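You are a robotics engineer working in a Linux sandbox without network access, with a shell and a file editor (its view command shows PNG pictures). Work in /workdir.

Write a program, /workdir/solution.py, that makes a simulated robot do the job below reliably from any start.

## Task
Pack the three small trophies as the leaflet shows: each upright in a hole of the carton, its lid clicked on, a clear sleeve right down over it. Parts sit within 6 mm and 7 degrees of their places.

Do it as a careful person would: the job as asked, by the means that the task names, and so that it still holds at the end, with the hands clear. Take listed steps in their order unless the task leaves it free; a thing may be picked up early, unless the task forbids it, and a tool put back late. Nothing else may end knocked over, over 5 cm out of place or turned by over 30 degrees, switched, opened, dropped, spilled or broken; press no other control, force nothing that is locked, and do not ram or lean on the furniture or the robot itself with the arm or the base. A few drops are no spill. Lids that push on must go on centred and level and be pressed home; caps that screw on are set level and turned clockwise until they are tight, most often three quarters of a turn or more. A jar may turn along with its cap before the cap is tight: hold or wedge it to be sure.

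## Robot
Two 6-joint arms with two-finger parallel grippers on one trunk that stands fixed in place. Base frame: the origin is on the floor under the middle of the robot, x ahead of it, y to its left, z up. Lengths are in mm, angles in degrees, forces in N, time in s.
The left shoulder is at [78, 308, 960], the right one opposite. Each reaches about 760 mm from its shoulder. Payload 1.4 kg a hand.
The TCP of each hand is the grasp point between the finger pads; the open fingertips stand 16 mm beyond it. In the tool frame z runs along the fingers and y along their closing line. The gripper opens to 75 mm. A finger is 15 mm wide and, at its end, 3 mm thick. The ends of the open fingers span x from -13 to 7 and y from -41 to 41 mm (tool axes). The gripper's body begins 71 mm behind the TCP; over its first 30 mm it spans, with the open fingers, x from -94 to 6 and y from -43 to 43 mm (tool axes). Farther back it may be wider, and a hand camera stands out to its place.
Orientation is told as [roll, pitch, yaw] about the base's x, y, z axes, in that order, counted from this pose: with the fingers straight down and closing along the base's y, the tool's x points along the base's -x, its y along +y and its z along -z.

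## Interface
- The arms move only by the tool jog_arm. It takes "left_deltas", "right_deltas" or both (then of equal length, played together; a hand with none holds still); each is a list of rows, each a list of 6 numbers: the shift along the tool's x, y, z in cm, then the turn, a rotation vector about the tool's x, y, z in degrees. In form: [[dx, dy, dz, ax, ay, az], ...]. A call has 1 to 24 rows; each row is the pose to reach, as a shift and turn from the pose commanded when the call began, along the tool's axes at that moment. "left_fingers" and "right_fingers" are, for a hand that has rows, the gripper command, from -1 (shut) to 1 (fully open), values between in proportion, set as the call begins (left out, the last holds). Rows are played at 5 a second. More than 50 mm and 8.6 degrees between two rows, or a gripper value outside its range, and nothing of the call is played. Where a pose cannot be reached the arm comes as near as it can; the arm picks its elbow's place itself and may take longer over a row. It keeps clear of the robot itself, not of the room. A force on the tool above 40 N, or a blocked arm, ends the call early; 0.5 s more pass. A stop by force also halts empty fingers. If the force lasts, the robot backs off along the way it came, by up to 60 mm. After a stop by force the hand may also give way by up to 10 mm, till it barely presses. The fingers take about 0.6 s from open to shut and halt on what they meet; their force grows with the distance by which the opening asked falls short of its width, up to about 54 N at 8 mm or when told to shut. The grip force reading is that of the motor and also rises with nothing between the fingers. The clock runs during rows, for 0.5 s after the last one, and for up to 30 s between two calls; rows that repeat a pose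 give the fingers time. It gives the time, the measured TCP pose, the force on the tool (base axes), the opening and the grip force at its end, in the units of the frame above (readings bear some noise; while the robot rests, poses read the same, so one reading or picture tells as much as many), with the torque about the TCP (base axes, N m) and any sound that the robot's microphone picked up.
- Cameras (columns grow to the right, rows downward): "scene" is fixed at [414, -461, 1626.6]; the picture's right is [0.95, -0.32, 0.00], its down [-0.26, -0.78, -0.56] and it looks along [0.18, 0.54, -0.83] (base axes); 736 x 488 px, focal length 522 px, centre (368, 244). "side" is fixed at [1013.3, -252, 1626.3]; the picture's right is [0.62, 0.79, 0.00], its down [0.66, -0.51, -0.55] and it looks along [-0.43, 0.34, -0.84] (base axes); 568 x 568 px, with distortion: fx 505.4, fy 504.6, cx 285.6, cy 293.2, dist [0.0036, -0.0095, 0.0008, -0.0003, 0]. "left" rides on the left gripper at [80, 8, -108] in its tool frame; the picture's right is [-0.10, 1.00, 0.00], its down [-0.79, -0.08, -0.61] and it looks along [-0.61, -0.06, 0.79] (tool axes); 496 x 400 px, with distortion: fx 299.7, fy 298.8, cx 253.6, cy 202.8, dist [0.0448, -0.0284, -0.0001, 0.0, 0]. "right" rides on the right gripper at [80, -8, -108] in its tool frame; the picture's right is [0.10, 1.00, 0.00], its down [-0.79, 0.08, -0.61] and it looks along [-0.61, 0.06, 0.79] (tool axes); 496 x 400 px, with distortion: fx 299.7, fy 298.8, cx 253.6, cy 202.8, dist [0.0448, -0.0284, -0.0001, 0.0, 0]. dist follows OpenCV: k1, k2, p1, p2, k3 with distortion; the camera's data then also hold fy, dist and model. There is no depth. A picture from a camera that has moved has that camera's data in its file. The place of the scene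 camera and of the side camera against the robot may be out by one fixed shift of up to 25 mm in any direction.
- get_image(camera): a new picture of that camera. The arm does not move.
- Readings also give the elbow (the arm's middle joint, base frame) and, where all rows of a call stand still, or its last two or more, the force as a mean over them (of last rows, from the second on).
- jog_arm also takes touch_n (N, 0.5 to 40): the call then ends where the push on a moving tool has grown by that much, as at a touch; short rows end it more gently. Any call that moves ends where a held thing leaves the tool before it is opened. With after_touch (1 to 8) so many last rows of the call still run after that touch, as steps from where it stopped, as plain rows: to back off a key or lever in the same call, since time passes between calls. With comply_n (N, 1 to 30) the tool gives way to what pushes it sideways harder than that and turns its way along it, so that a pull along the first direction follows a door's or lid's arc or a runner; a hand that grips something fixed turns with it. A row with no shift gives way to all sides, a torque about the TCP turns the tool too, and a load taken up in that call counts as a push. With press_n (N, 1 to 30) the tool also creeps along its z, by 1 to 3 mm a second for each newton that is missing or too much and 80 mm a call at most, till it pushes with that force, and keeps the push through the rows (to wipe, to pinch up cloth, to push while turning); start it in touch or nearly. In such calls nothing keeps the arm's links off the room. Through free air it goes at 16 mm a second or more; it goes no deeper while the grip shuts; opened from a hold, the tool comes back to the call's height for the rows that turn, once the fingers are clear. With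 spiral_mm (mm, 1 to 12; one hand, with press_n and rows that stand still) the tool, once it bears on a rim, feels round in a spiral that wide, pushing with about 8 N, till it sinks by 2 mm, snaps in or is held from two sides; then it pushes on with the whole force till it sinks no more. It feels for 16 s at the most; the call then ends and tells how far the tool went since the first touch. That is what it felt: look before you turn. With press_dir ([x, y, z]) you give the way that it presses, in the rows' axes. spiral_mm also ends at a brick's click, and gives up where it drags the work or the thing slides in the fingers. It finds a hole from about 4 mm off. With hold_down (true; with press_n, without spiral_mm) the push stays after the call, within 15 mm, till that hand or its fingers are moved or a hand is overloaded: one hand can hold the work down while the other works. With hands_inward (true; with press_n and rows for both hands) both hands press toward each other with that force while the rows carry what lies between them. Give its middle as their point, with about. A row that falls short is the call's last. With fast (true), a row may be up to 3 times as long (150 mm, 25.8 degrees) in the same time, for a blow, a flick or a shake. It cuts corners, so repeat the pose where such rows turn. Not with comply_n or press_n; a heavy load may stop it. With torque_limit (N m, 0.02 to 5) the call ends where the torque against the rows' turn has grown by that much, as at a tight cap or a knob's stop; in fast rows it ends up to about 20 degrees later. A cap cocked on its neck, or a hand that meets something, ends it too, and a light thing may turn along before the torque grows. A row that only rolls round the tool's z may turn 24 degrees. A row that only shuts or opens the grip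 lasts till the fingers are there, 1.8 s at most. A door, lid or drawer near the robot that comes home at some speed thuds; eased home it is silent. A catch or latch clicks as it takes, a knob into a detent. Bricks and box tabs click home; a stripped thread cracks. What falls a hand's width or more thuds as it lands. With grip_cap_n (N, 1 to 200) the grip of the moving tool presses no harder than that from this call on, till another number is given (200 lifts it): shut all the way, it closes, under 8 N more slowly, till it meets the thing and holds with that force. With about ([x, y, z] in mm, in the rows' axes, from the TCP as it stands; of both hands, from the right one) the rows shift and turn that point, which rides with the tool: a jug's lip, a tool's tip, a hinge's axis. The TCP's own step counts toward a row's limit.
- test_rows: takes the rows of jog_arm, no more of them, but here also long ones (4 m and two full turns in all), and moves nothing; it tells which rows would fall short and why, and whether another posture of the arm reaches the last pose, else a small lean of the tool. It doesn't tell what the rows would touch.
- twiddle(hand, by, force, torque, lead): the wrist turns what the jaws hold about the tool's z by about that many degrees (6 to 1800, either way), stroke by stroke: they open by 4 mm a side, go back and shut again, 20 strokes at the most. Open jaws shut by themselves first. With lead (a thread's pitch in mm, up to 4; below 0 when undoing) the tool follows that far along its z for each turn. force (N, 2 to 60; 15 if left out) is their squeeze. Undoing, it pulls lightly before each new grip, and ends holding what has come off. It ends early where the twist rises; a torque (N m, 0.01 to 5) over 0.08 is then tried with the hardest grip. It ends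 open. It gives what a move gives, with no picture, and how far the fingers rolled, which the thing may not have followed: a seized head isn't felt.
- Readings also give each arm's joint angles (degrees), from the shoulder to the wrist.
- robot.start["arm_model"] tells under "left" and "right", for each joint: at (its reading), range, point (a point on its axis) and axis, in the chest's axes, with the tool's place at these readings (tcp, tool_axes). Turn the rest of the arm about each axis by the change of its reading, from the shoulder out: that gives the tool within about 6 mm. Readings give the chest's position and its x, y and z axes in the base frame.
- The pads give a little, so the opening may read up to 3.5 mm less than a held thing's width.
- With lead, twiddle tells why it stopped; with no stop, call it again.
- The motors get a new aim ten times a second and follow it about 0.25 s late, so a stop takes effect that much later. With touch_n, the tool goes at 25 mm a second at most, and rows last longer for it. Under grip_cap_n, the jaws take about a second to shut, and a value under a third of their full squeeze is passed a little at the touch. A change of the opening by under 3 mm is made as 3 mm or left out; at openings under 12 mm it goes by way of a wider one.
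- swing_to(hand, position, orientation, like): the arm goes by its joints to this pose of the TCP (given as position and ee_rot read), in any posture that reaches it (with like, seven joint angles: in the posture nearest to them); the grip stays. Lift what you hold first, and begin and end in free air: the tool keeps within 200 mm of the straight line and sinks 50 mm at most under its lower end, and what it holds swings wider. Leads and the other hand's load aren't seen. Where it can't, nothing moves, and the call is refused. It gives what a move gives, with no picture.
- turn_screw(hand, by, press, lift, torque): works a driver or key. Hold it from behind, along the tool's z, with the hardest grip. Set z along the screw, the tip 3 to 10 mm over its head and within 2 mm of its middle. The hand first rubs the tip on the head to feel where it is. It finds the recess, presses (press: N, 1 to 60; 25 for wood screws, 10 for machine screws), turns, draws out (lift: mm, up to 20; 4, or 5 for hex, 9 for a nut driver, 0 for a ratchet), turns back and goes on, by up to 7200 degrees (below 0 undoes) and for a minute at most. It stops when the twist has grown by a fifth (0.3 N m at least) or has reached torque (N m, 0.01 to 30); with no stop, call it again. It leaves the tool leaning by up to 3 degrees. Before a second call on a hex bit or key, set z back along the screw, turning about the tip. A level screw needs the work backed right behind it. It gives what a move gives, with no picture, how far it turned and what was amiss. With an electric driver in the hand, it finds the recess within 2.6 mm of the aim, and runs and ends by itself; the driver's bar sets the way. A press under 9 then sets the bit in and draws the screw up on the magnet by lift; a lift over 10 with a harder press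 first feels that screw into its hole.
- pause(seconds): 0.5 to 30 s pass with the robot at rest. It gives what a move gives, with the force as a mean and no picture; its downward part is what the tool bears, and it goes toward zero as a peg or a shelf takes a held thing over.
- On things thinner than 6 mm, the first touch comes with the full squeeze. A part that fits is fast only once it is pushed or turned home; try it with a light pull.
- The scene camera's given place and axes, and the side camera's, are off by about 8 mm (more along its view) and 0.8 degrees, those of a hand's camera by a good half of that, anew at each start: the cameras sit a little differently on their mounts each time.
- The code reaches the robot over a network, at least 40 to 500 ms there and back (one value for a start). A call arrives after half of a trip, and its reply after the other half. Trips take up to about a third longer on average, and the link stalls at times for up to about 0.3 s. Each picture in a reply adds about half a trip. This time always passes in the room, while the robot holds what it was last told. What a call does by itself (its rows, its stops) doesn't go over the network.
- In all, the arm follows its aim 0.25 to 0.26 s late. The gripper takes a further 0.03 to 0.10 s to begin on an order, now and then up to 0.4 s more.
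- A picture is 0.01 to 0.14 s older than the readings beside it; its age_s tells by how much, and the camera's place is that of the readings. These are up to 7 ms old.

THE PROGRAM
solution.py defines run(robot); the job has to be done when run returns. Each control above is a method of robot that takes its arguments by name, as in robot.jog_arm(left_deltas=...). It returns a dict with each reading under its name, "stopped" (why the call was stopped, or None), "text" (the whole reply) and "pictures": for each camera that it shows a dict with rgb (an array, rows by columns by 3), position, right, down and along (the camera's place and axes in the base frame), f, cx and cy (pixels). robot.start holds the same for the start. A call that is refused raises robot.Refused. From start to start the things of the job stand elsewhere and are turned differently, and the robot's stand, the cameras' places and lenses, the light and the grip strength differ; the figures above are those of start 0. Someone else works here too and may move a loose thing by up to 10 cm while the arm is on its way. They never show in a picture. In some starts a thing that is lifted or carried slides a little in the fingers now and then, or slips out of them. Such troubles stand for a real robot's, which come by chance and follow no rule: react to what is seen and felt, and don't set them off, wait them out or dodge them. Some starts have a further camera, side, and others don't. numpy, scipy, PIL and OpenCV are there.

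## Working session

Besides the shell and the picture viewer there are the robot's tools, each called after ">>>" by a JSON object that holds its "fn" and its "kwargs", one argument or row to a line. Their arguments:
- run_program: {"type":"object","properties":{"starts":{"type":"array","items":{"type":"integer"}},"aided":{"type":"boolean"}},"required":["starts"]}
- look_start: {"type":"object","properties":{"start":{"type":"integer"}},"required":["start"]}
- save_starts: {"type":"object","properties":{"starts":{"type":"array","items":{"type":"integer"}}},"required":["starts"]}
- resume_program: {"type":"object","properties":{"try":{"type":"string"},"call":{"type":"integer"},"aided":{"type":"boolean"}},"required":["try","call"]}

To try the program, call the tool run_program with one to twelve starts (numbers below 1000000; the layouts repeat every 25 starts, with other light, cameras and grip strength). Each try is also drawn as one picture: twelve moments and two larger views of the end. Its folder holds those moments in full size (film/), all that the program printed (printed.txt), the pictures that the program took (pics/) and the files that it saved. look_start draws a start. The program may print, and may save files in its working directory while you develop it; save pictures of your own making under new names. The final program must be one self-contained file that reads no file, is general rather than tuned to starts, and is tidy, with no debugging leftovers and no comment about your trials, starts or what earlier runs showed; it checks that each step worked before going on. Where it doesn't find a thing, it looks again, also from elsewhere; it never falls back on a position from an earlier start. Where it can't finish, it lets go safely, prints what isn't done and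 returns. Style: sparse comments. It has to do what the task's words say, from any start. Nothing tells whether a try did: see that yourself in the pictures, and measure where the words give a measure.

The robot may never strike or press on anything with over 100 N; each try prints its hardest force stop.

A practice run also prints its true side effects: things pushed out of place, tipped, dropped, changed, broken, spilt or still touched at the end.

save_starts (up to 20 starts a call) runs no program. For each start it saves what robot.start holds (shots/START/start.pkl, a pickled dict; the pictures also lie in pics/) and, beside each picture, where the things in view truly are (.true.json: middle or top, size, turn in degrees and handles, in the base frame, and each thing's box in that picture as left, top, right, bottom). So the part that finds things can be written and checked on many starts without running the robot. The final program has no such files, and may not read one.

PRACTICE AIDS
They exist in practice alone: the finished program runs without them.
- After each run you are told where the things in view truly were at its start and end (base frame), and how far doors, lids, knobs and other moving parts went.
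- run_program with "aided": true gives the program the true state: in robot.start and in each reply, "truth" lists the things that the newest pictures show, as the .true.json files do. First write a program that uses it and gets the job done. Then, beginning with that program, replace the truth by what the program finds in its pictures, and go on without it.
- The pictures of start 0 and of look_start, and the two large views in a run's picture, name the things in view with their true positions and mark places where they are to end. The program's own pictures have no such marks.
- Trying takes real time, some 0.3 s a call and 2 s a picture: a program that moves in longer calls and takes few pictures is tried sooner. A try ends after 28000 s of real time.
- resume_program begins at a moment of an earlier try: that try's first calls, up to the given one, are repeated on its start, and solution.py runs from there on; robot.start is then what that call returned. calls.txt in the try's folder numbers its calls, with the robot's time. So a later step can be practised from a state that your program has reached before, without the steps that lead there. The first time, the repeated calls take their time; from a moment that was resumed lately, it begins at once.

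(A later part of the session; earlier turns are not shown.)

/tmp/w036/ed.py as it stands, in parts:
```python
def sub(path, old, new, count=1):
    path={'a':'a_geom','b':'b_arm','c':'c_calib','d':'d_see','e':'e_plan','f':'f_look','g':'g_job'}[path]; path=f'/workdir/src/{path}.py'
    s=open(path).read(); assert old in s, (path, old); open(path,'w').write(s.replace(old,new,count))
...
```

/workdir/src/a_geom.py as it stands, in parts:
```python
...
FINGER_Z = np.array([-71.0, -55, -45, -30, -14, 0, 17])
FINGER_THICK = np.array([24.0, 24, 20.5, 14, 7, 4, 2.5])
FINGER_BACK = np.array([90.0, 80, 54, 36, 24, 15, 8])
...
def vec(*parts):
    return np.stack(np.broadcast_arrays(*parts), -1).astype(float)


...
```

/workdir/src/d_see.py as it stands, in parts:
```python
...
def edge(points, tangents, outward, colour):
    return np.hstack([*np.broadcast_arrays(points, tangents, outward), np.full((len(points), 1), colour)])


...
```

```bash
cd /workdir && ls && cat build.sh && wc -l src/*.py && cat src/c_calib.py
```

```text
__pycache__
age.py
aid.py
ba.pkl
ba.py
base0.py
base1.py
blk.py
build.sh
c1.py
c2.py
c3.py
c4.py
c5.py
c6.py
c7.py
cal.pkl
cal2.pkl
cal3.py
cal4.py
cal5.py
common.py
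dbg.py
dev.py
ed.py
ev.sh
exp.py
fails.py
fake.py
fdrop.py
fk.sh
free.py
geo.py
geo2.py
geo3.py
geo4.py
inj.py
kin.py
lag.py
ld.py
lg.sh
mkexp.py
opt.py
pics
reg.py
runs
seg.sh
sfm.py
sh.py
sheet.py
shots
slv.py
solution.py
src
start0
sv.py
sv2.py
sv3.py
t.py
t1.py
t2.py
t3.py
t34.py
t4.py
t5.py
t64.py
t_cal.py
tst.py
v.png
v2.png
verr.py
vis0.py
x.py
x1.py
x2.py
x24.npy
x3.py
x4.py
x5.py
x6.py
x7.py
x8.py
#!/bin/bash
cd /workdir; cat src/[a-z]_*.py "$@" > solution.py; python3 -m py_compile solution.py
  172 src/a_geom.py
  259 src/b_arm.py
  263 src/c_calib.py
  291 src/d_see.py
  202 src/e_plan.py
  205 src/f_look.py
  351 src/g_job.py
 1743 total
# ---------------------------------------------------------------- pictures and calibration

def camera_frame(picture):
    axes = np.array([picture["right"], picture["down"], picture["along"]]).T
    return pose(Rotation.from_matrix(axes).as_matrix(), picture["position"])


def sample(image, pixels, how=cv2.INTER_LINEAR):
    if pixels.size == 0:
        return np.zeros(pixels.shape[:-1] + image.shape[2:])
    flat = np.nan_to_num(pixels).reshape(-1, pixels.shape[-2], 2).astype(np.float32)
    return cv2.remap(image, flat, None, how).reshape(pixels.shape[:-1] + image.shape[2:])


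def ramp(value, low, high):
    return np.clip((value - low) / (high - low), 0, 1)


GREEN, GOLD, BLUE, BROWN, CLEAR, EDGE = range(6)


class View:
    """An undistorted picture of a hand camera, with the state of both arms as it was taken."""

    def __init__(self, picture, arm, other):
        fx, fy = picture["f"], picture.get("fy", picture["f"])
        self.lens = np.array([[fx, 0, picture["cx"] - 0.5], [0, fy, picture["cy"] - 0.5], [0, 0, 1]])
        raw, distortion = np.ascontiguousarray(picture["rgb"], np.uint8), np.array(picture.get("dist", np.zeros(5)))
        self.rgb, self.covered = (cv2.undistort(a, self.lens, distortion) for a in (raw, np.ones_like(raw[..., 0])))
        arm.note(camera_frame(picture) @ inv(arm.nominal_mount))
        self.arm, self.bent, self.gap = arm, arm.bent, arm.gap
        self.other_state = other, other.bent, other.gap
        self.spots = self.cached = None

    @property
    def frame(self):
        return self.arm.forward(self.arm.true_angles(self.bent)) @ self.arm.mount

    @property
    def doubt(self):
        """How far the camera may be from where it is reckoned."""
        return 0.85 + 6 * (1 - self.arm.trim_angles(self.bent)[1][0])

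    @property
    def other(self):
        arm, bent, gap = self.other_state
        return arm, arm.true_angles(bent), gap

    def imagined(self, q, gap):
        """A stand-in for the view from another posture, good for telling what would be in sight."""
        view, other = copy.copy(self), self.other_state[0]
        view.bent, view.gap, view.other_state = self.arm.bent_for(q), gap, (other, other.bent, other.gap)
        view.cached = None, None, view.free(2).astype(np.float32)
        return view

    def pixels(self, seen):
        return (seen @ self.lens.T)[..., :2] / np.maximum(seen[..., 2:], 1e-3)

    def project(self, points):
        return self.pixels(place(inv(self.frame), points))

    def rays(self, pixels):
        return unit(vec(pixels[..., 0], pixels[..., 1], 1) @ inv(self.lens).T @ self.frame[:3, :3].T)

    def on_plane(self, pixels, height):
        eye, rays = self.frame[:3, 3], self.rays(pixels)
        return eye + rays * (height - eye[2]) / np.minimum(rays[..., 2:], -1e-3)

    def free(self, margin):
        """Mask of the pixels that the camera's own hand leaves free."""
        mask = np.zeros(self.rgb.shape[:2], np.uint8)
        mask[1:-1, 1:-1] = 1
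        blocks = [vec(*grid([-94, 7], [-62, 62], [-64, -90]))]
        for s, i in itertools.product((-1, 1), range(len(FINGER_Z) - 1)):
            blocks.append(np.vstack([vec([7, 7, -FINGER_BACK[k]], s * (self.gap / 2 + np.array([0, FINGER_THICK[k], 0])),
                                         FINGER_Z[k])
                                     for k in (i, i + 1)]))
        for block in blocks:
            corners = self.pixels(place(inv(self.arm.mount), block))
            cv2.fillConvexPoly(mask, cv2.convexHull(corners.round().astype(np.int32)), 0)
        mask[1:] = np.minimum.accumulate(mask[1:], 0)
        return cv2.erode(mask * self.covered, np.ones((2 * margin + 1,) * 2, np.uint8))

    def layers(self):
        """The smoothed picture, how well each pixel matches each colour, and the free mask."""
        if self.cached is None:
            smooth, free = cv2.GaussianBlur(self.rgb.astype(np.float32), (0, 0), 0.7), self.free(2)
            top = smooth.max(2)
            grey = (top - smooth.min(2) < 0.3 * top) & (top > 60) & (top < 240) & (free > 0)
            cast = np.median(smooth[grey] / smooth[grey].mean(1, keepdims=True), 0) if grey.sum() > 2000 else 1
            r, g, b = np.moveaxis(smooth / cast, -1, 0)
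            warm = (np.minimum(r, g) - b) / (top + 15)
            colours = [ramp((g - r - 0.1 * b) / (g + 12), 0.1, 0.3),
                       np.maximum(ramp(warm, 0.2, 0.38) * ramp(r / (g + 1), 0.85, 0.97),
                                  ramp(r, 235, 250) * ramp(warm, 0.03, 0.12)),
                       ramp((b - np.maximum(r, g)) / (b + 12), 0.12, 0.35),
                       ramp((r - b) / (r + 12), 0.1, 0.3),
                       cv2.GaussianBlur(np.clip(8 * (b - r) / (b + r + 20), -2, 2), (0, 0), 1)]
            self.cached = smooth, np.dstack(colours).astype(np.float16), free.astype(np.float32)
        return self.cached

    def colour(self, which):
        return self.layers()[1][..., which].astype(np.float32)

    def edges(self):
        """For each pixel a complex number: how clear an edge is there, and twice the heading of its level normal."""
        green = self.layers()[0][..., 1]
        (rows, columns), (down, right) = np.indices(green.shape), np.gradient(green)
        normal = vec(right, down, -right * columns - down * rows) @ (self.lens @ self.frame[:3, :3].T @ [1, 1j, 0])
        steep = right ** 2 + down ** 2
        return steep / (steep + (1 + 0.01 * green) ** 2) * normal ** 2 / (np.abs(normal) ** 2 + 1e-9)

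    def features(self):
        if self.spots is None:
            sift = cv2.SIFT_create(900, contrastThreshold=0.012, enable_precise_upscale=True)
            points, marks = sift.detectAndCompute(cv2.cvtColor(self.rgb, cv2.COLOR_RGB2GRAY), self.free(8))
            keep = [i for i, p in enumerate(points) if p.size < 9]
            self.spots = np.array([points[i].pt for i in keep]).reshape(-1, 2)
            self.marks = np.sqrt(marks[keep] / marks[keep].sum(1, keepdims=True)) if keep else np.zeros((0, 128))
        return self.spots, self.marks


class Calibration:
    """Finds joint offsets and camera mounts that make the hand cameras' pictures agree with each other."""

    SPREAD = np.tile([1.7, 1, 1, 5, 5, 5, 6, 6, 10, 0.6, 0.6, 0.6, 5, 8, 5, 0.2, 0.2, 0.5], 2)
    STRAY = np.array([0.5, 0.5, 0.5, 0.08, 0.08, 0.08])
    # The outer edge of a finger as its camera sees it: height along the tool's z, thickness.
    FINGER_EDGE = np.array([[12, 2.3], [-13, 6.9], [-44, 20.1], [-54, 23.45]])

    def __init__(self, arms):
        self.arms, self.views, self.matches, self.finger_edges = arms, [], [], {}

    def add(self, view):
        spots, marks = view.features()
        if len(spots) < 10:
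            return
        starts = np.cumsum([0] + [len(v.spots) for v in self.views])
        rays, eye, mine = view.rays(spots), view.frame[:3, 3], np.arange(len(spots))
        for start, earlier in zip(starts, self.views):
            base = eye - earlier.frame[:3, 3]
            likeness = marks @ earlier.marks.T
            theirs = likeness.argmax(1)
            best, good = likeness[mine, theirs], likeness.argmax(0)[theirs] == mine
            likeness[mine, theirs] = 0
            good &= 1 - best < 0.55 * (1 - likeness.max(1))
            good &= np.abs((unit(np.cross(base, rays)) * earlier.rays(earlier.spots[theirs])).sum(1)) < 0.2
            if good.sum() >= 6 and norm(base) > 15:
                self.matches.append(np.c_[starts[-1] + mine[good], start + theirs[good]])
        self.views.append(view)

    def measure_fingers(self, arm, views):
        """Places the camera on its hand by the open fingers, which stand out in the mean of many pictures."""
        mean = cv2.GaussianBlur(np.mean([v.rgb.max(2) for v in views], 0).astype(np.float32), (0, 0), 0.7)
        edge = np.vstack([np.linspace(a, b, 12)[1:-1] for a, b in zip(self.FINGER_EDGE, self.FINGER_EDGE[1:])])
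        slope = np.repeat(np.diff(self.FINGER_EDGE, axis=0), 10, 0)
        half, pixels = views[0].gap / 2, views[0].pixels
        points = np.vstack([vec(7, s * (half + edge[:, 1]), edge[:, 0]) for s in (-1, 1)] + [vec(7, [-half - 0.5, half + 0.5] * 3,
                                                                                                 13.8)])
        tangents = unit(np.vstack([vec(0, slope[:, 1], s * slope[:, 0]) for s in (-1, 1)] + [vec(0, np.ones(6), 0)]))

        def outline(error):
            to_camera = inv(arm.nominal_mount @ from_step(error))
            at = pixels(place(to_camera, points))
            return at, unit(pixels(place(to_camera, points + tangents)) - at)[..., ::-1] * [1, -1]

        errors = vec(*grid(np.arange(-14, 14.1, 1), np.arange(-14, 14.1, 1), np.arange(-24, 24.1, 2)), 0, 0, 0)
        at, normals = outline(errors)
        error = errors[np.tanh((sample(mean, at + 3 * normals) - sample(mean, at - 3 * normals)) / 40).sum(1).argmax()]
        for reach in (5, 2.5):
            at, normals = outline(error)
            steps = np.arange(-reach, reach + 0.01, 0.1)
            lines = at[:, None] + normals[:, None] * steps[:, None]
            rise = sum(s * sample(mean, lines + s * normals[:, None], cv2.INTER_CUBIC) for s in (-1, 1))
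            found = at + normals * steps[rise.argmax(1), None]

            def misses(error, found=found, normals=normals):
                return ((outline(error)[0] - found) * normals).sum(-1)

            for _ in range(4):
                miss = misses(error)
                slopes = (misses(error + 1e-3 * np.eye(6)[:3]) - miss).T * 1e3
                weights = 1 / (1 + (3 * miss / reach) ** 2)
                error = error - np.r_[np.linalg.solve(slopes.T * weights @ slopes, slopes.T * weights @ miss), 0, 0, 0]
        if np.median(np.abs(misses(error))) < 0.8:
            arm.mount_error, self.finger_edges[arm] = error, misses

    def reckoned(self, errors):
        frames = np.zeros((len(self.views), 4, 4))
        for arm, own in zip(self.arms, errors.reshape(2, -1)):
            arm.correct(own)
            its = [i for i, view in enumerate(self.views) if view.arm is arm]
            frames[its] = arm.forward(arm.true_angles(np.reshape([self.views[i].bent for i in its], (-1, 6)))) @ arm.mount
        return frames

    def disagreement(self, cameras, gate):
        """Curvature and slope, by steps of the cameras, of the squared misses of the matches that pass the gate."""
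        matches = np.vstack(self.matches)
        owner = np.repeat(np.arange(len(self.views)), [len(v.spots) for v in self.views])
        seen = np.vstack([(v.spots - v.lens[:2, 2]) / np.diag(v.lens)[:2] for v in self.views])
        rays, eyes = unit(np.einsum("nij,nj->ni", cameras[owner, :3, :3], vec(*seen.T, 1))), cameras[owner, :3, 3]
        first, second = (np.cross(eyes[matches[:, 0]] - eyes[matches[:, 1]], rays[m]) for m in matches.T)
        good = matches[300 * np.abs((first * rays[matches[:, 1]]).sum(1)) < gate * np.sqrt((first ** 2 + second ** 2).sum(1))]
        if len(good) < 30:
            raise Trouble("the hand cameras' pictures do not agree")
        if gate > 4:
            used, track = good.ravel(), np.repeat(np.arange(len(good)), 2)
        else:
            labels = connected_components(sparse.coo_matrix((np.ones(len(good)), good.T), (len(seen),) * 2), directed=False)[1]
            used = np.unique(good)
            track = np.unique(labels[used], return_inverse=True)[1]
        owner, seen, rays, eyes, rows = owner[used], seen[used], rays[used], eyes[used], np.arange(len(used) + 1)
        gather, to_camera = sparse.csc_matrix((np.ones(len(used)), track, rows)), cameras[owner, :3, :3].transpose(0, 2, 1)

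        def per_track(blocks):
            return (gather @ blocks.reshape(len(used), -1)).reshape(-1, *blocks.shape[1:])

        across, pull = np.eye(3) - rays[:, :, None] * rays[:, None, :], np.ones((len(used), 1, 1))
        for _ in range(4):
            points = np.linalg.solve(per_track(across * pull) + 1e-9 * np.eye(3), per_track(across @ eyes[..., None] * pull))
            local = np.einsum("nij,nj->ni", to_camera, points[track, :, 0] - eyes)
            miss = 300 * (local[:, :2] / local[:, 2:] - seen)
            trust = (local[:, 2] > 80) * (local[:, 2] < 4000) / (1 + (miss ** 2).sum(1) / (gate / 3) ** 2)
            pull = (trust * (300 / np.maximum(local[:, 2], 80)) ** 2 + 1e-9)[:, None, None]
        slopes = np.eye(3)[:2] - (local[:, :2] / local[:, 2:])[..., None] * UP
        slopes *= (300 * np.sqrt(trust) / local[:, 2])[:, None, None]
        by_camera, by_point = np.concatenate([-slopes, np.radians(np.cross(slopes, local[:, None]))], -1), slopes @ to_camera
        whiten = inv(np.linalg.cholesky(per_track(by_point.transpose(0, 2, 1) @ by_point) + 1e-9 * np.eye(3))).transpose(0, 2, 1)
        system = sparse.hstack([sparse.bsr_matrix((by_camera, owner, rows), (2 * len(used), 6 * len(cameras))),
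                                (miss * np.sqrt(trust)[:, None]).reshape(-1, 1)])
        absorbed = sparse.bsr_matrix((by_point @ whiten[track], track, rows)).T @ system
        return (system.T @ system - absorbed.T @ absorbed).toarray()[:-1] / (gate / 2) ** 2

    def solve(self, new_views, gates):
        """Bundle adjustment; `gates` are the shrinking pixel errors up to which a match counts.

        Besides the arms' errors, each view has a small one of its own.
        """
        for view in new_views:
            self.add(view)
        if not self.matches:
            raise Trouble("the hand cameras' pictures have nothing in common")
        x = np.concatenate([np.r_[arm.offsets, arm.mount_error,
                                  arm.trim_error] for arm in self.arms] + [np.zeros(6 * len(self.views))])
        errors, strays = np.split(x, [len(self.SPREAD)])
        for gate in gates:
            varied = np.array([self.reckoned(errors + e) for e in 1e-3 * np.eye(len(errors))])
            cameras = self.reckoned(errors)
            chain = np.c_[to_step((inv(cameras) @ varied).reshape(-1, 4, 4)).reshape(len(errors), -1).T * 1e3,
                          np.eye(len(strays))]
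            spread = np.concatenate([self.SPREAD] + [self.STRAY * np.repeat([view.doubt, 1], 3) for view in self.views])
            system = chain.T @ self.disagreement(cameras @ from_step(strays.reshape(-1, 6)), gate)
            curvature, slope = system[:, :-1] @ chain + np.diag(spread ** -2), system[:, -1] + x / spread ** 2
            for arm, misses in self.finger_edges.items():
                own = 18 * self.arms.index(arm) + np.arange(6, 12)
                miss = misses(x[own])
                slopes = (misses(x[own] + 1e-3 * np.eye(6)) - miss) * 1e3
                curvature[np.ix_(own, own)] += slopes / (1 + miss ** 2) @ slopes.T
                slope[own] += slopes / (1 + miss ** 2) @ miss
            x -= np.linalg.solve(curvature, slope)
        self.reckoned(errors)
```

```bash
cd /workdir && cat > /tmp/w.py <<'EOF'
from ed import sub
sub('c','''            blocks.append(np.vstack([vec([7, 7, -FINGER_BACK[k]], s * (self.gap / 2 + np.array([0, FINGER_THICK[k], 0])),
                                         FINGER_Z[k])
                                     for k in (i, i + 1)]))
''','''            sides = {k: s * (self.gap / 2 + np.array([0, FINGER_THICK[k], 0])) for k in (i, i + 1)}
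            blocks.append(np.vstack([vec([7, 7, -FINGER_BACK[k]], y, FINGER_Z[k]) for k, y in sides.items()]))
''')
sub('c','''        points = np.vstack([vec(7, s * (half + edge[:, 1]), edge[:, 0]) for s in (-1, 1)] + [vec(7, [-half - 0.5, half + 0.5] * 3,
                                                                                                 13.8)])
''','''        tips = vec(7, [-half - 0.5, half + 0.5] * 3, 13.8)
        points = np.vstack([vec(7, s * (half + edge[:, 1]), edge[:, 0]) for s in (-1, 1)] + [tips])
''')
sub('c','''        x = np.concatenate([np.r_[arm.offsets, arm.mount_error,
                                  arm.trim_error] for arm in self.arms] + [np.zeros(6 * len(self.views))])
''','''        known = [np.r_[arm.offsets, arm.mount_error, arm.trim_error] for arm in self.arms]
        x = np.concatenate(known + [np.zeros(6 * len(self.views))])
''')
EOF
PYTHONPATH=. python3 /tmp/w.py; ./build.sh; cat src/a_geom.py src/b_arm.py
```

```text
"""Packs three small trophies: each upright in a hole of the carton, its lid clicked on, a sleeve over it.

Lengths are in mm and angles in degrees. Poses are 4x4 matrices, often stacked. A part's own frame
has its origin in the middle of its foot and z along its axis.
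"""
import contextlib
import copy
import functools
import itertools

import cv2
import numpy as np
from numpy.linalg import inv, norm
from scipy import linalg, ndimage, sparse
from scipy.sparse.csgraph import connected_components
from scipy.spatial.transform import Rotation

CELL_PITCH, CELL_HALF, CELL_FLOOR, CARTON_TOP, HOLE_FLOOR = 81.0, 38.8, 25.2, 35.0, 3.0
TROPHY_HEIGHT, LID_PLUG, SLEEVE_HEIGHT, SLEEVE_RADIUS = 149.0, 4.0, 160.0, 36.5
HOLE_MOUTH, HOLE_RADIUS = 22.0, 10.0
CRATE_FLOOR, TRAY_FLOOR, TRAY_RIM = 8.0, 3.0, 12.0
UP = np.array([0.0, 0.0, 1.0])
CELLS = np.outer([-1, 0, 1], [CELL_PITCH, 0, 0])

# Turned parts as stacks of cones: (lower height, its radius, upper height, its radius).
SHAPES = {
    "trophy": [(0, 8.5, 27, 8.5), (27, 9, 65, 22), (65, 22, 112, 31), (112, 18.5, 149, 21.6)],
    "lid": [(0, 17, 4, 17), (4, 22, 8, 22), (8, 20, 18, 8), (18, 7, 37, 7)],
    "sleeve": [(0, SLEEVE_RADIUS, SLEEVE_HEIGHT, SLEEVE_RADIUS)],
}
# A finger along the tool's z: its thickness, and how far it extends along the tool's -x.
FINGER_Z = np.array([-71.0, -55, -45, -30, -14, 0, 17])
FINGER_THICK = np.array([24.0, 24, 20.5, 14, 7, 4, 2.5])
FINGER_BACK = np.array([90.0, 80, 54, 36, 24, 15, 8])
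OPEN = 75.0
CHANCE_MATCH = {"crate": 0.5, "carton": 0.22, "trophy": 0.16, "lid": 0.16, "sleeve": 0.15}


class Trouble(Exception):
    """A step did not work out."""


class NoWay(Trouble):
    """An arm has no free way to its goal."""


class HeldUp(Trouble):
    """An arm met something on its way."""


# ---------------------------------------------------------------- geometry

def pose(rotation=np.eye(3), position=(0, 0, 0)):
    rotation, position = np.asarray(rotation), np.asarray(position)
    out = np.zeros(np.broadcast_shapes(rotation.shape[:-2], position.shape[:-1]) + (4, 4))
    out[..., :3, :3], out[..., :3, 3], out[..., 3, 3] = rotation, position, 1
    return out


def vec(*parts):
    return np.stack(np.broadcast_arrays(*parts), -1).astype(float)


def unit(v):
    return v / (norm(v, axis=-1, keepdims=True) + 1e-12)


def shift(x=0.0, y=0.0, z=0.0):
    return pose(position=vec(x, y, z))


def turn(axis, angle):
    angle = np.radians(angle)
    i, j = {"x": (1, 2), "y": (2, 0), "z": (0, 1)}[axis]
    out = np.tile(np.eye(4), np.shape(angle) + (1, 1))
    out[..., i, i] = out[..., j, j] = np.cos(angle)
    out[..., j, i], out[..., i, j] = np.sin(angle), -np.sin(angle)
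    return out


def from_step(step):
    return pose(Rotation.from_rotvec(step[..., 3:], degrees=True).as_matrix(), step[..., :3])


def to_step(frame):
    return np.concatenate([frame[..., :3, 3], Rotation.from_matrix(frame[..., :3, :3]).as_rotvec(degrees=True)], -1)


def place(frame, points):
    return points @ np.swapaxes(frame[..., :3, :3], -1, -2) + frame[..., None, :3, 3]


def along(frame, height):
    return frame[..., :3, 3] + height * frame[..., :3, 2]


def lean(frame):
    return np.degrees(np.arccos(np.clip(frame[..., 2, 2], -1, 1)))


def heading(v):
    return np.degrees(np.arctan2(v[..., 1], v[..., 0]))


def moved_onto(frame, goal):
    """The frame brought onto the goal's origin and axis by the least turn."""
    hinge = np.cross(frame[:3, 2], goal[:3, 2])
    swing = Rotation.from_rotvec(unit(hinge) * np.arctan2(norm(hinge), frame[:3, 2] @ goal[:3, 2]))
    return pose(swing.as_matrix() @ frame[:3, :3], goal[:3, 3])


def grid(*axes):
    return [a.ravel() for a in np.meshgrid(*axes, indexing="ij")]


def outside(*excess):
    """Signed distance to a solid, from the distances beyond its mutually square faces."""
    return np.sqrt(sum(np.maximum(e, 0) ** 2 for e in excess)) + np.minimum(np.maximum.reduce(excess), 0)


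def hand_distance(points, gap):
    x, y, z = points[..., 0], np.abs(points[..., 1]), points[..., 2]
    thick, back = np.interp(z, FINGER_Z, FINGER_THICK), np.interp(z, FINGER_Z, FINGER_BACK)
    return np.minimum.reduce([
        outside(np.maximum(x - 7, 0.75 * (-back - x)), np.maximum(gap / 2 - y, y - gap / 2 - thick), np.abs(z + 27) - 44),
        outside(np.abs(x + 44) - 50, y - 43, np.abs(z + 75) - 11),
        outside(np.hypot(x + 44, y) - 30, np.abs(z + 140) - 56),
        outside(np.abs(x) - 94, y - 14, np.abs(z + 117) - 8),
        norm(vec(x - 87, np.maximum(y - 9, 0), z + 117), axis=-1) - 18])


class Thing:
    def __init__(self, kind, frame):
        self.kind, self.frame = kind, frame
        self.cell, self.home, self.match, self.seen = None, None, 0.0, 0

    def distance(self, points):
        x, y, z = np.moveaxis(place(inv(self.frame), points), -1, 0)
        if self.kind == "carton":
            return outside(np.abs(x) - 123, np.abs(y) - 42, z - CARTON_TOP)
        if self.kind == "crate":
            edge = np.maximum(np.abs(x) - 150, np.abs(y) - 115)
            return np.minimum(outside(np.maximum(edge, -edge - np.interp(z, [0, 60], [27, 16])), z - 60),
                              outside(edge, z - CRATE_FLOOR))
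        radius = np.hypot(x, y)
        return np.minimum.reduce([outside(radius - np.interp(z, [z0, z1], [r0, r1]), np.maximum(z0 - z, z - z1))
                                  for z0, r0, z1, r1 in SHAPES[self.kind]])

    def among(self, things, within=8):
        return any(norm(thing.middle - self.middle) < within for thing in things)

    def clashes(self, other):
        if self.kind == other.kind:
            return other.distance(np.array([self.frame[:3, 3], self.middle, 2 * self.middle - self.frame[:3, 3]])).min() < 3
        return (self.kind, other.kind) == ("lid", "trophy") and other.distance(self.middle[None])[0] < -3

    def skin(self):
        rings = [(z, np.interp(z, [z0, z1], [r0, r1])) for z0, r0, z1, r1 in SHAPES[self.kind]
                 for z in np.linspace(z0, z1, 2 + int((z1 - z0) / 40))]
        a = np.radians(np.arange(0, 360, 45))
        return np.vstack([vec(r * np.cos(a), r * np.sin(a), z) for z, r in rings])

    @property
    def evidence(self):
        """How far its last match with the pictures exceeds chance; from 1 on, it counts as seen."""
        return (self.match - CHANCE_MATCH[self.kind]) * min(self.seen / 6, np.sqrt(self.seen))

    @property
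    def middle(self):
        return along(self.frame, SHAPES[self.kind][-1][2] / 2 if self.kind in SHAPES else 30)


# ---------------------------------------------------------------- arms

class Arm:
    """One arm. `motor` holds the angles that it reads, `q` the angles that its links truly have."""

    HOME, REACHING = np.array([[0, 8, 94, 78, 90, 0.0], [15, 45, 70, 50, 90, 0]])
    MOST_TRIM = 7.5
    MASSES = np.array([0, 1.47, 0.98, 0.47, 0.4, 0.7])
    SAG = np.array([0, 0.055, 0.025, 0.42, 0.4, 0])
    PLAY_UNDER_LOAD = np.array([0, 0.2, 0.05, 0.11, 0.11, 0])
    PLAY_IN_MOTION = np.array([0.13, 0.02, 0, 0.01, 0.03, 0.05])
    STIFFNESS = np.array([80, 80, 80, 10, 10, 10])
    FRICTION_LAG = np.array([0.15, 0.1, 0.2, 0.14, 0.19, 0.2])
    LAG_UNDER_LOAD = np.array([0, 0.03, 0, 0.06, 0.2, 0])

    def __init__(self, robot, side):
        self.robot, self.side = robot, side
        self.sign = 1 if side == "right" else -1
        model, joints = robot.start["arm_model"][side], [0, 1, 3, 4, 5, 6]
        self.limits = np.array(model["range"])[joints]
        self.base = shift(*model["point"][0][:2], round(robot.start["chest position"][2]))
        self.motor = self.held = self.hold = None
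        self.slack, self.snapped, self.balked, self.padding = np.zeros(6), False, [], 10.0
        self.correct(np.zeros(18))
        self.read(robot.start)
        self.aim = self.motor.copy()
        self.nominal_mount = inv(self.forward(self.motor)) @ camera_frame(robot.start["pictures"][side])

    def correct(self, errors):
        self.offsets, self.mount_error, self.trim_error = errors.reshape(3, 6).copy()
        # One rigid trim makes up for the joints' offsets, as far as the tool's place in the home posture goes.
        pitch, yaw = 0.75 + self.offsets[1:3] @ [0.6, 0.35], self.sign * self.offsets[0]
        swing = self.base @ turn("y", -pitch) @ turn("z", -yaw) @ inv(self.base)
        drift = (swing @ self.forward(self.HOME + self.droop(self.HOME) + self.offsets) - self.forward(self.HOME))[:3, 3]
        self.trim = shift(*-drift) @ self.base @ from_step(self.trim_error) @ inv(self.base) @ swing
        self.skew = self.true_angles(self.REACHING) - self.REACHING

    def trim_angles(self, bent):
        """The turns of the joints that the trim asks for, and the share of them that it gets: less near full stretch."""
        turns = self.inverse(self.trim @ self.forward(bent + self.offsets)) - bent - self.offsets
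        return turns, self.MOST_TRIM / np.maximum(np.abs(turns).max(-1, keepdims=True), self.MOST_TRIM)

    def true_angles(self, bent):
        turns, share = self.trim_angles(bent)
        return bent + self.offsets + share * turns

    def bent_for(self, q):
        bent = q - self.skew
        for _ in range(5):
            bent = bent + q - self.true_angles(bent)
        return bent

    def links(self, q):
        q = np.moveaxis(q, -1, 0)
        hip = self.base @ turn("z", self.sign * q[0])
        upper = hip @ shift(20) @ turn("y", q[1])
        fore = upper @ shift(z=264) @ turn("y", q[2] - 90)
        wrist = fore @ shift(245, 0, 60) @ turn("y", q[3] - 90)
        knuckle = wrist @ shift(z=-74.1) @ turn("x", self.sign * (90 - q[4]))
        return hip, upper, fore, wrist, knuckle, knuckle @ turn("z", -self.sign * q[5]) @ turn("y", 180)

    def forward(self, q):
        return self.links(q)[-1] @ shift(44, 0, 166.3)

    def inverse(self, tool):
        tool = inv(self.base) @ tool
        centre = (tool @ shift(-44, 0, -166.3))[..., :3, 3]
        yaw = heading(centre)
        m = turn("z", -yaw) @ tool @ turn("y", 180)
        pitch = np.arctan2(m[..., 0, 2], m[..., 2, 2])
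        out = np.hypot(centre[..., 0], centre[..., 1]) - 20 + 74.1 * np.sin(pitch)
        up = centre[..., 2] + 74.1 * np.cos(pitch)
        upper, fore = 264.0, np.hypot(245, 60)
        bend = np.arccos(np.clip((out ** 2 + up ** 2 - upper ** 2 - fore ** 2) / (2 * upper * fore), -1, 1))
        shoulder = np.arctan2(out, up) - np.arctan2(fore * np.sin(bend), upper + fore * np.cos(bend))
        elbow = bend + np.arctan2(60, 245)
        return np.degrees(vec(np.radians(self.sign * yaw), shoulder, elbow, pitch + np.pi - shoulder - elbow,
                              np.pi / 2 + self.sign * np.arcsin(np.clip(m[..., 1, 2], -1, 1)),
                              -self.sign * np.arctan2(m[..., 1, 0], m[..., 1, 1])))

    def room(self, q):
        """Degrees left to the nearest joint stop, stretched elbow or folded wrist."""
        low = np.maximum(self.limits[:, 0] + np.maximum(self.skew, 0) + 3, [-80, -50, 27, -90, 20, -180])
        high = np.minimum(self.limits[:, 1] + np.minimum(self.skew, 0) - 3, [95, 180, 165, 180, 160, 180])
        return np.minimum(q - low, high - q).min(-1)

    def axes(self, q):
        links = self.links(q)
        ways = [(2, self.sign), (1, 1), (1, 1), (1, 1), (0, -self.sign), (2, self.sign)]
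        return np.array([f[:3, k] * s for f, (k, s) in zip(links, ways)]), np.array([f[:3, 3] for f in links])

    def load(self, q):
        axes, at = self.axes(q)
        centres = [at[0], (at[1] + at[2]) / 2, (at[2] + at[3]) / 2, (at[3] + at[4]) / 2, at[4], along(self.links(q)[-1], 76)]
        weights = vec(0, 0, -9.81e-3 * self.MASSES)
        return np.array([axes[i] @ np.cross(centres[i:] - at[i], weights[i:]).sum(0) for i in range(6)])

    def droop(self, q):
        load = self.load(q)
        return self.SAG * load + self.PLAY_UNDER_LOAD * np.tanh(load / 0.05)

    def aim_for(self, q, before):
        lag = self.FRICTION_LAG + self.LAG_UNDER_LOAD * np.abs(self.load(q)) + self.PLAY_IN_MOTION
        return self.bent_for(q) - self.droop(q - self.skew) + lag * np.tanh((q - before) / 0.3)

    def read(self, reply):
        rotation = Rotation.from_euler("xyz", reply[self.side + "_ee_rot"], degrees=True).as_matrix()
        self.gap, self.force = reply[self.side + "_finger_gap"], np.array(reply[self.side + "_contact_force"])
        self.note(pose(rotation, reply[self.side + "_position"]) @ turn("y", 180))

    def note(self, tool):
        motor = self.inverse(tool)
        if self.motor is not None:
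            self.slack = np.clip(self.slack + (motor - self.motor) / 0.13, -1, 1)
        self.motor = motor
        self.bent = motor + self.droop(motor) - self.PLAY_IN_MOTION * self.slack
        if self.held:
            self.held.frame = self.tool @ self.hold

    @property
    def q(self):
        return self.true_angles(self.bent)

    @property
    def tool(self):
        return self.forward(self.q)

    @property
    def mount(self):
        return self.nominal_mount @ from_step(self.mount_error)

    def take(self, thing):
        self.held, self.hold = thing, inv(self.tool) @ thing.frame

    def hand_balls(self, gap):
        balls = [(x, s * (gap / 2 + y), z, 1) for z, thick, back in zip(FINGER_Z, FINGER_THICK, np.minimum(25 - FINGER_Z, 90))
                 for s in (-1, 1) for x in (6, -back / 2, 1 - back) for y in (1, thick - 1)]
        balls += [(x, y, -76, 12) for x in (-82, -44, -6) for y in (-31, 0, 31)]
        balls += [(-44, 0, z, 31) for z in (-105, -135, -166)] + [(-82, 0, -100, 15)]
        return np.array(balls + [(x, -self.sign * x / 10, -117, r) for x, r in ((10, 10), (35, 10), (60, 10), (87, 18))])

    def arm_balls(self, q):
        _, upper, fore, wrist, _, _ = self.links(q)
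        centres = [place(upper, vec(0, 0, [130, 200, 264])), place(fore, vec([50, 100, 150, 200, 245], 0, 60)),
                   place(wrist, vec([40, 40, 75], 0, [-20, -74, -74]))]
        return np.concatenate(centres, -2), np.array([45, 45, 55, 45, 38, 38, 38, 45, 40, 38, 36])

    def balls(self, q, gap, load=np.zeros((0, 3))):
        hand = np.vstack([self.hand_balls(gap), np.pad(load, [(0, 0), (0, 1)])])
        centres, radii = self.arm_balls(q)
        return np.concatenate([place(self.forward(q), hand[:, :3]), centres], -2), np.r_[hand[:, 3], radii + self.padding]

    def distance(self, points, q=None, gap=None):
        q = self.q if q is None else q
        centres, radii = self.arm_balls(q)
        hand = hand_distance(place(inv(self.forward(q)), points), self.gap if gap is None else gap)
        square = (points ** 2).sum(-1)[..., None] - 2 * points @ centres.T + (centres ** 2).sum(-1)
        return np.minimum(hand, (np.sqrt(np.maximum(square, 0)) - radii).min(-1))

    def send(self, aims, gap=None, **options):
        """Plays motor angles as rows; returns the last reply."""
        for first in range(0, len(aims), 24):
            chunk = np.array(aims[first:first + 24])
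            rows = to_step(inv(self.forward(self.aim)) @ self.forward(chunk)) / [10, 10, 10, 1, 1, 1]
            options[self.side + "_deltas"] = rows.round(4).tolist()
            if gap is not None:
                options[self.side + "_fingers"] = float(np.clip(2 * gap / OPEN - 1, -1, 1))
            reply = self.robot.jog_arm(**options)
            self.read(reply)
            self.aim = chunk[-1]
            self.snapped |= (reply.get("heard") or "thud") != "thud"
            if "out of reach" in reply["text"]:
                reply["stopped"] = "out of reach"
            if reply["stopped"]:
                self.aim = self.motor.copy()
            if self.held and (self.gap < 6 or f"({self.side} hand): the held thing left" in str(reply["stopped"])):
                lost, self.held = self.held, None
                raise Trouble(f"a {lost.kind} slipped from the {self.side} hand")
            if reply["stopped"]:
                break
        return reply

    def follow(self, path, pace=1.0, gap=None):
        """Moves through a list of link angles, straight in joint space."""
        aims, last = [], self.aim
        for before, q in zip([self.q, *path], path):
            aim = self.aim_for(q, before)
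            probe = self.forward(np.linspace(last, aim, 9))
            steps = to_step(inv(probe[:-1]) @ probe[1:]) * 8
            size = max(norm(steps[:, :3], axis=1).max() / 40, norm(steps[:, 3:], axis=1).max() / 8, np.abs(aim - last).max() / 10)
            aims += list(np.linspace(last, aim, int(size / pace) + 2)[1:])
            last = aim
        aims.insert(-1, 0.7 * last + 0.3 * ([self.aim] + aims)[-2])
        reply = self.send(aims, gap)
        if reply["stopped"] or self.strained(20):
            self.give_way()

    def strained(self, most):
        return norm((self.forward(self.aim) - self.forward(self.motor))[:3, 3]) > most or np.abs(self.aim - self.motor).max() > 6

    def give_way(self):
        """Takes the aim back to where the arm is held up, so that it leans on nothing."""
        self.balked.append(self.q)
        self.send(list(np.linspace(self.aim, self.motor, 2 + int(np.abs(self.aim - self.motor).sum() / 3))[1:]))
        raise HeldUp(f"the {self.side} arm was held up")

    def line(self, goal, start=None):
        start = self.tool if start is None else start
        step = to_step(inv(start) @ goal)
        count = int(max(norm(step[:3]) / 12, norm(step[3:]) / 4)) + 1
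        return self.inverse(start @ from_step(np.linspace(0, 1, count + 1)[1:, None] * step))

    def glide(self, goal, pace=0.4, gap=None):
        path = self.line(goal)
        if self.room(path).min() < -5:
            raise Trouble(f"the {self.side} arm cannot reach")
        self.follow(list(path), pace, gap)

    def settle(self, goal, point=(0, 0, 0), within=1.0, tries=5):
        """Nudges the aim until a point of the tool rests where the goal has it."""
        target, point = self.inverse(goal), np.array([point], float)
        for _ in range(tries):
            miss = (place(goal, point) - place(self.tool, point))[0]
            if norm(miss * [1, 1, 0.6]) < within and norm(to_step(inv(goal) @ self.tool)[3:]) < 1:
                return
            error, fresh = target - self.q, self.aim_for(target, self.q) - self.aim
            self.send([self.aim + np.clip(np.where(fresh * error > error ** 2, (fresh + error) / 2, error), -1.2, 1.2)])

    def press(self, point, most):
        """Pushes straight down at a point, harder and harder, till something snaps; then eases off."""
        start, level, trim = self.forward(self.motor), self.motor, np.zeros(6)
        axes, at = self.axes(self.q)
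        give = np.degrees((axes * np.cross((point - at) / 1000, -UP)).sum(1) / self.STIFFNESS)

        def push(force):
            nonlocal level, trim
            self.send(list(np.linspace(self.aim, level + (give + trim) * force, 3)[1:]))
            level = self.inverse(shift(z=(self.forward(self.motor) - start)[2, 3]) @ start)
            trim = trim + 0.7 * (level - self.motor) / max(force, 8)

        for force in range(2, most + 1, 2):
            push(force)
            if self.snapped or norm((self.forward(self.motor) - start)[:3, 3] / [4, 4, 14]) > 1:
                break
        for share in (0.6, 0.3, 0.05):
            push(share * force)

    def release(self, gap):
        """Opens the fingers; an order that changes little may be left out, and then it is given from a firmer grip."""
        thing, shut, self.held = self.held, self.gap, None
        for force in (20, 25, 30):
            self.send([self.aim] * 2, gap)
            if self.gap > min(shut + 1.5, OPEN - 1):
                return
            self.send([self.aim], 0, grip_cap_n=force)
        self.held = thing
        raise Trouble(f"the {self.side} hand does not open")
```

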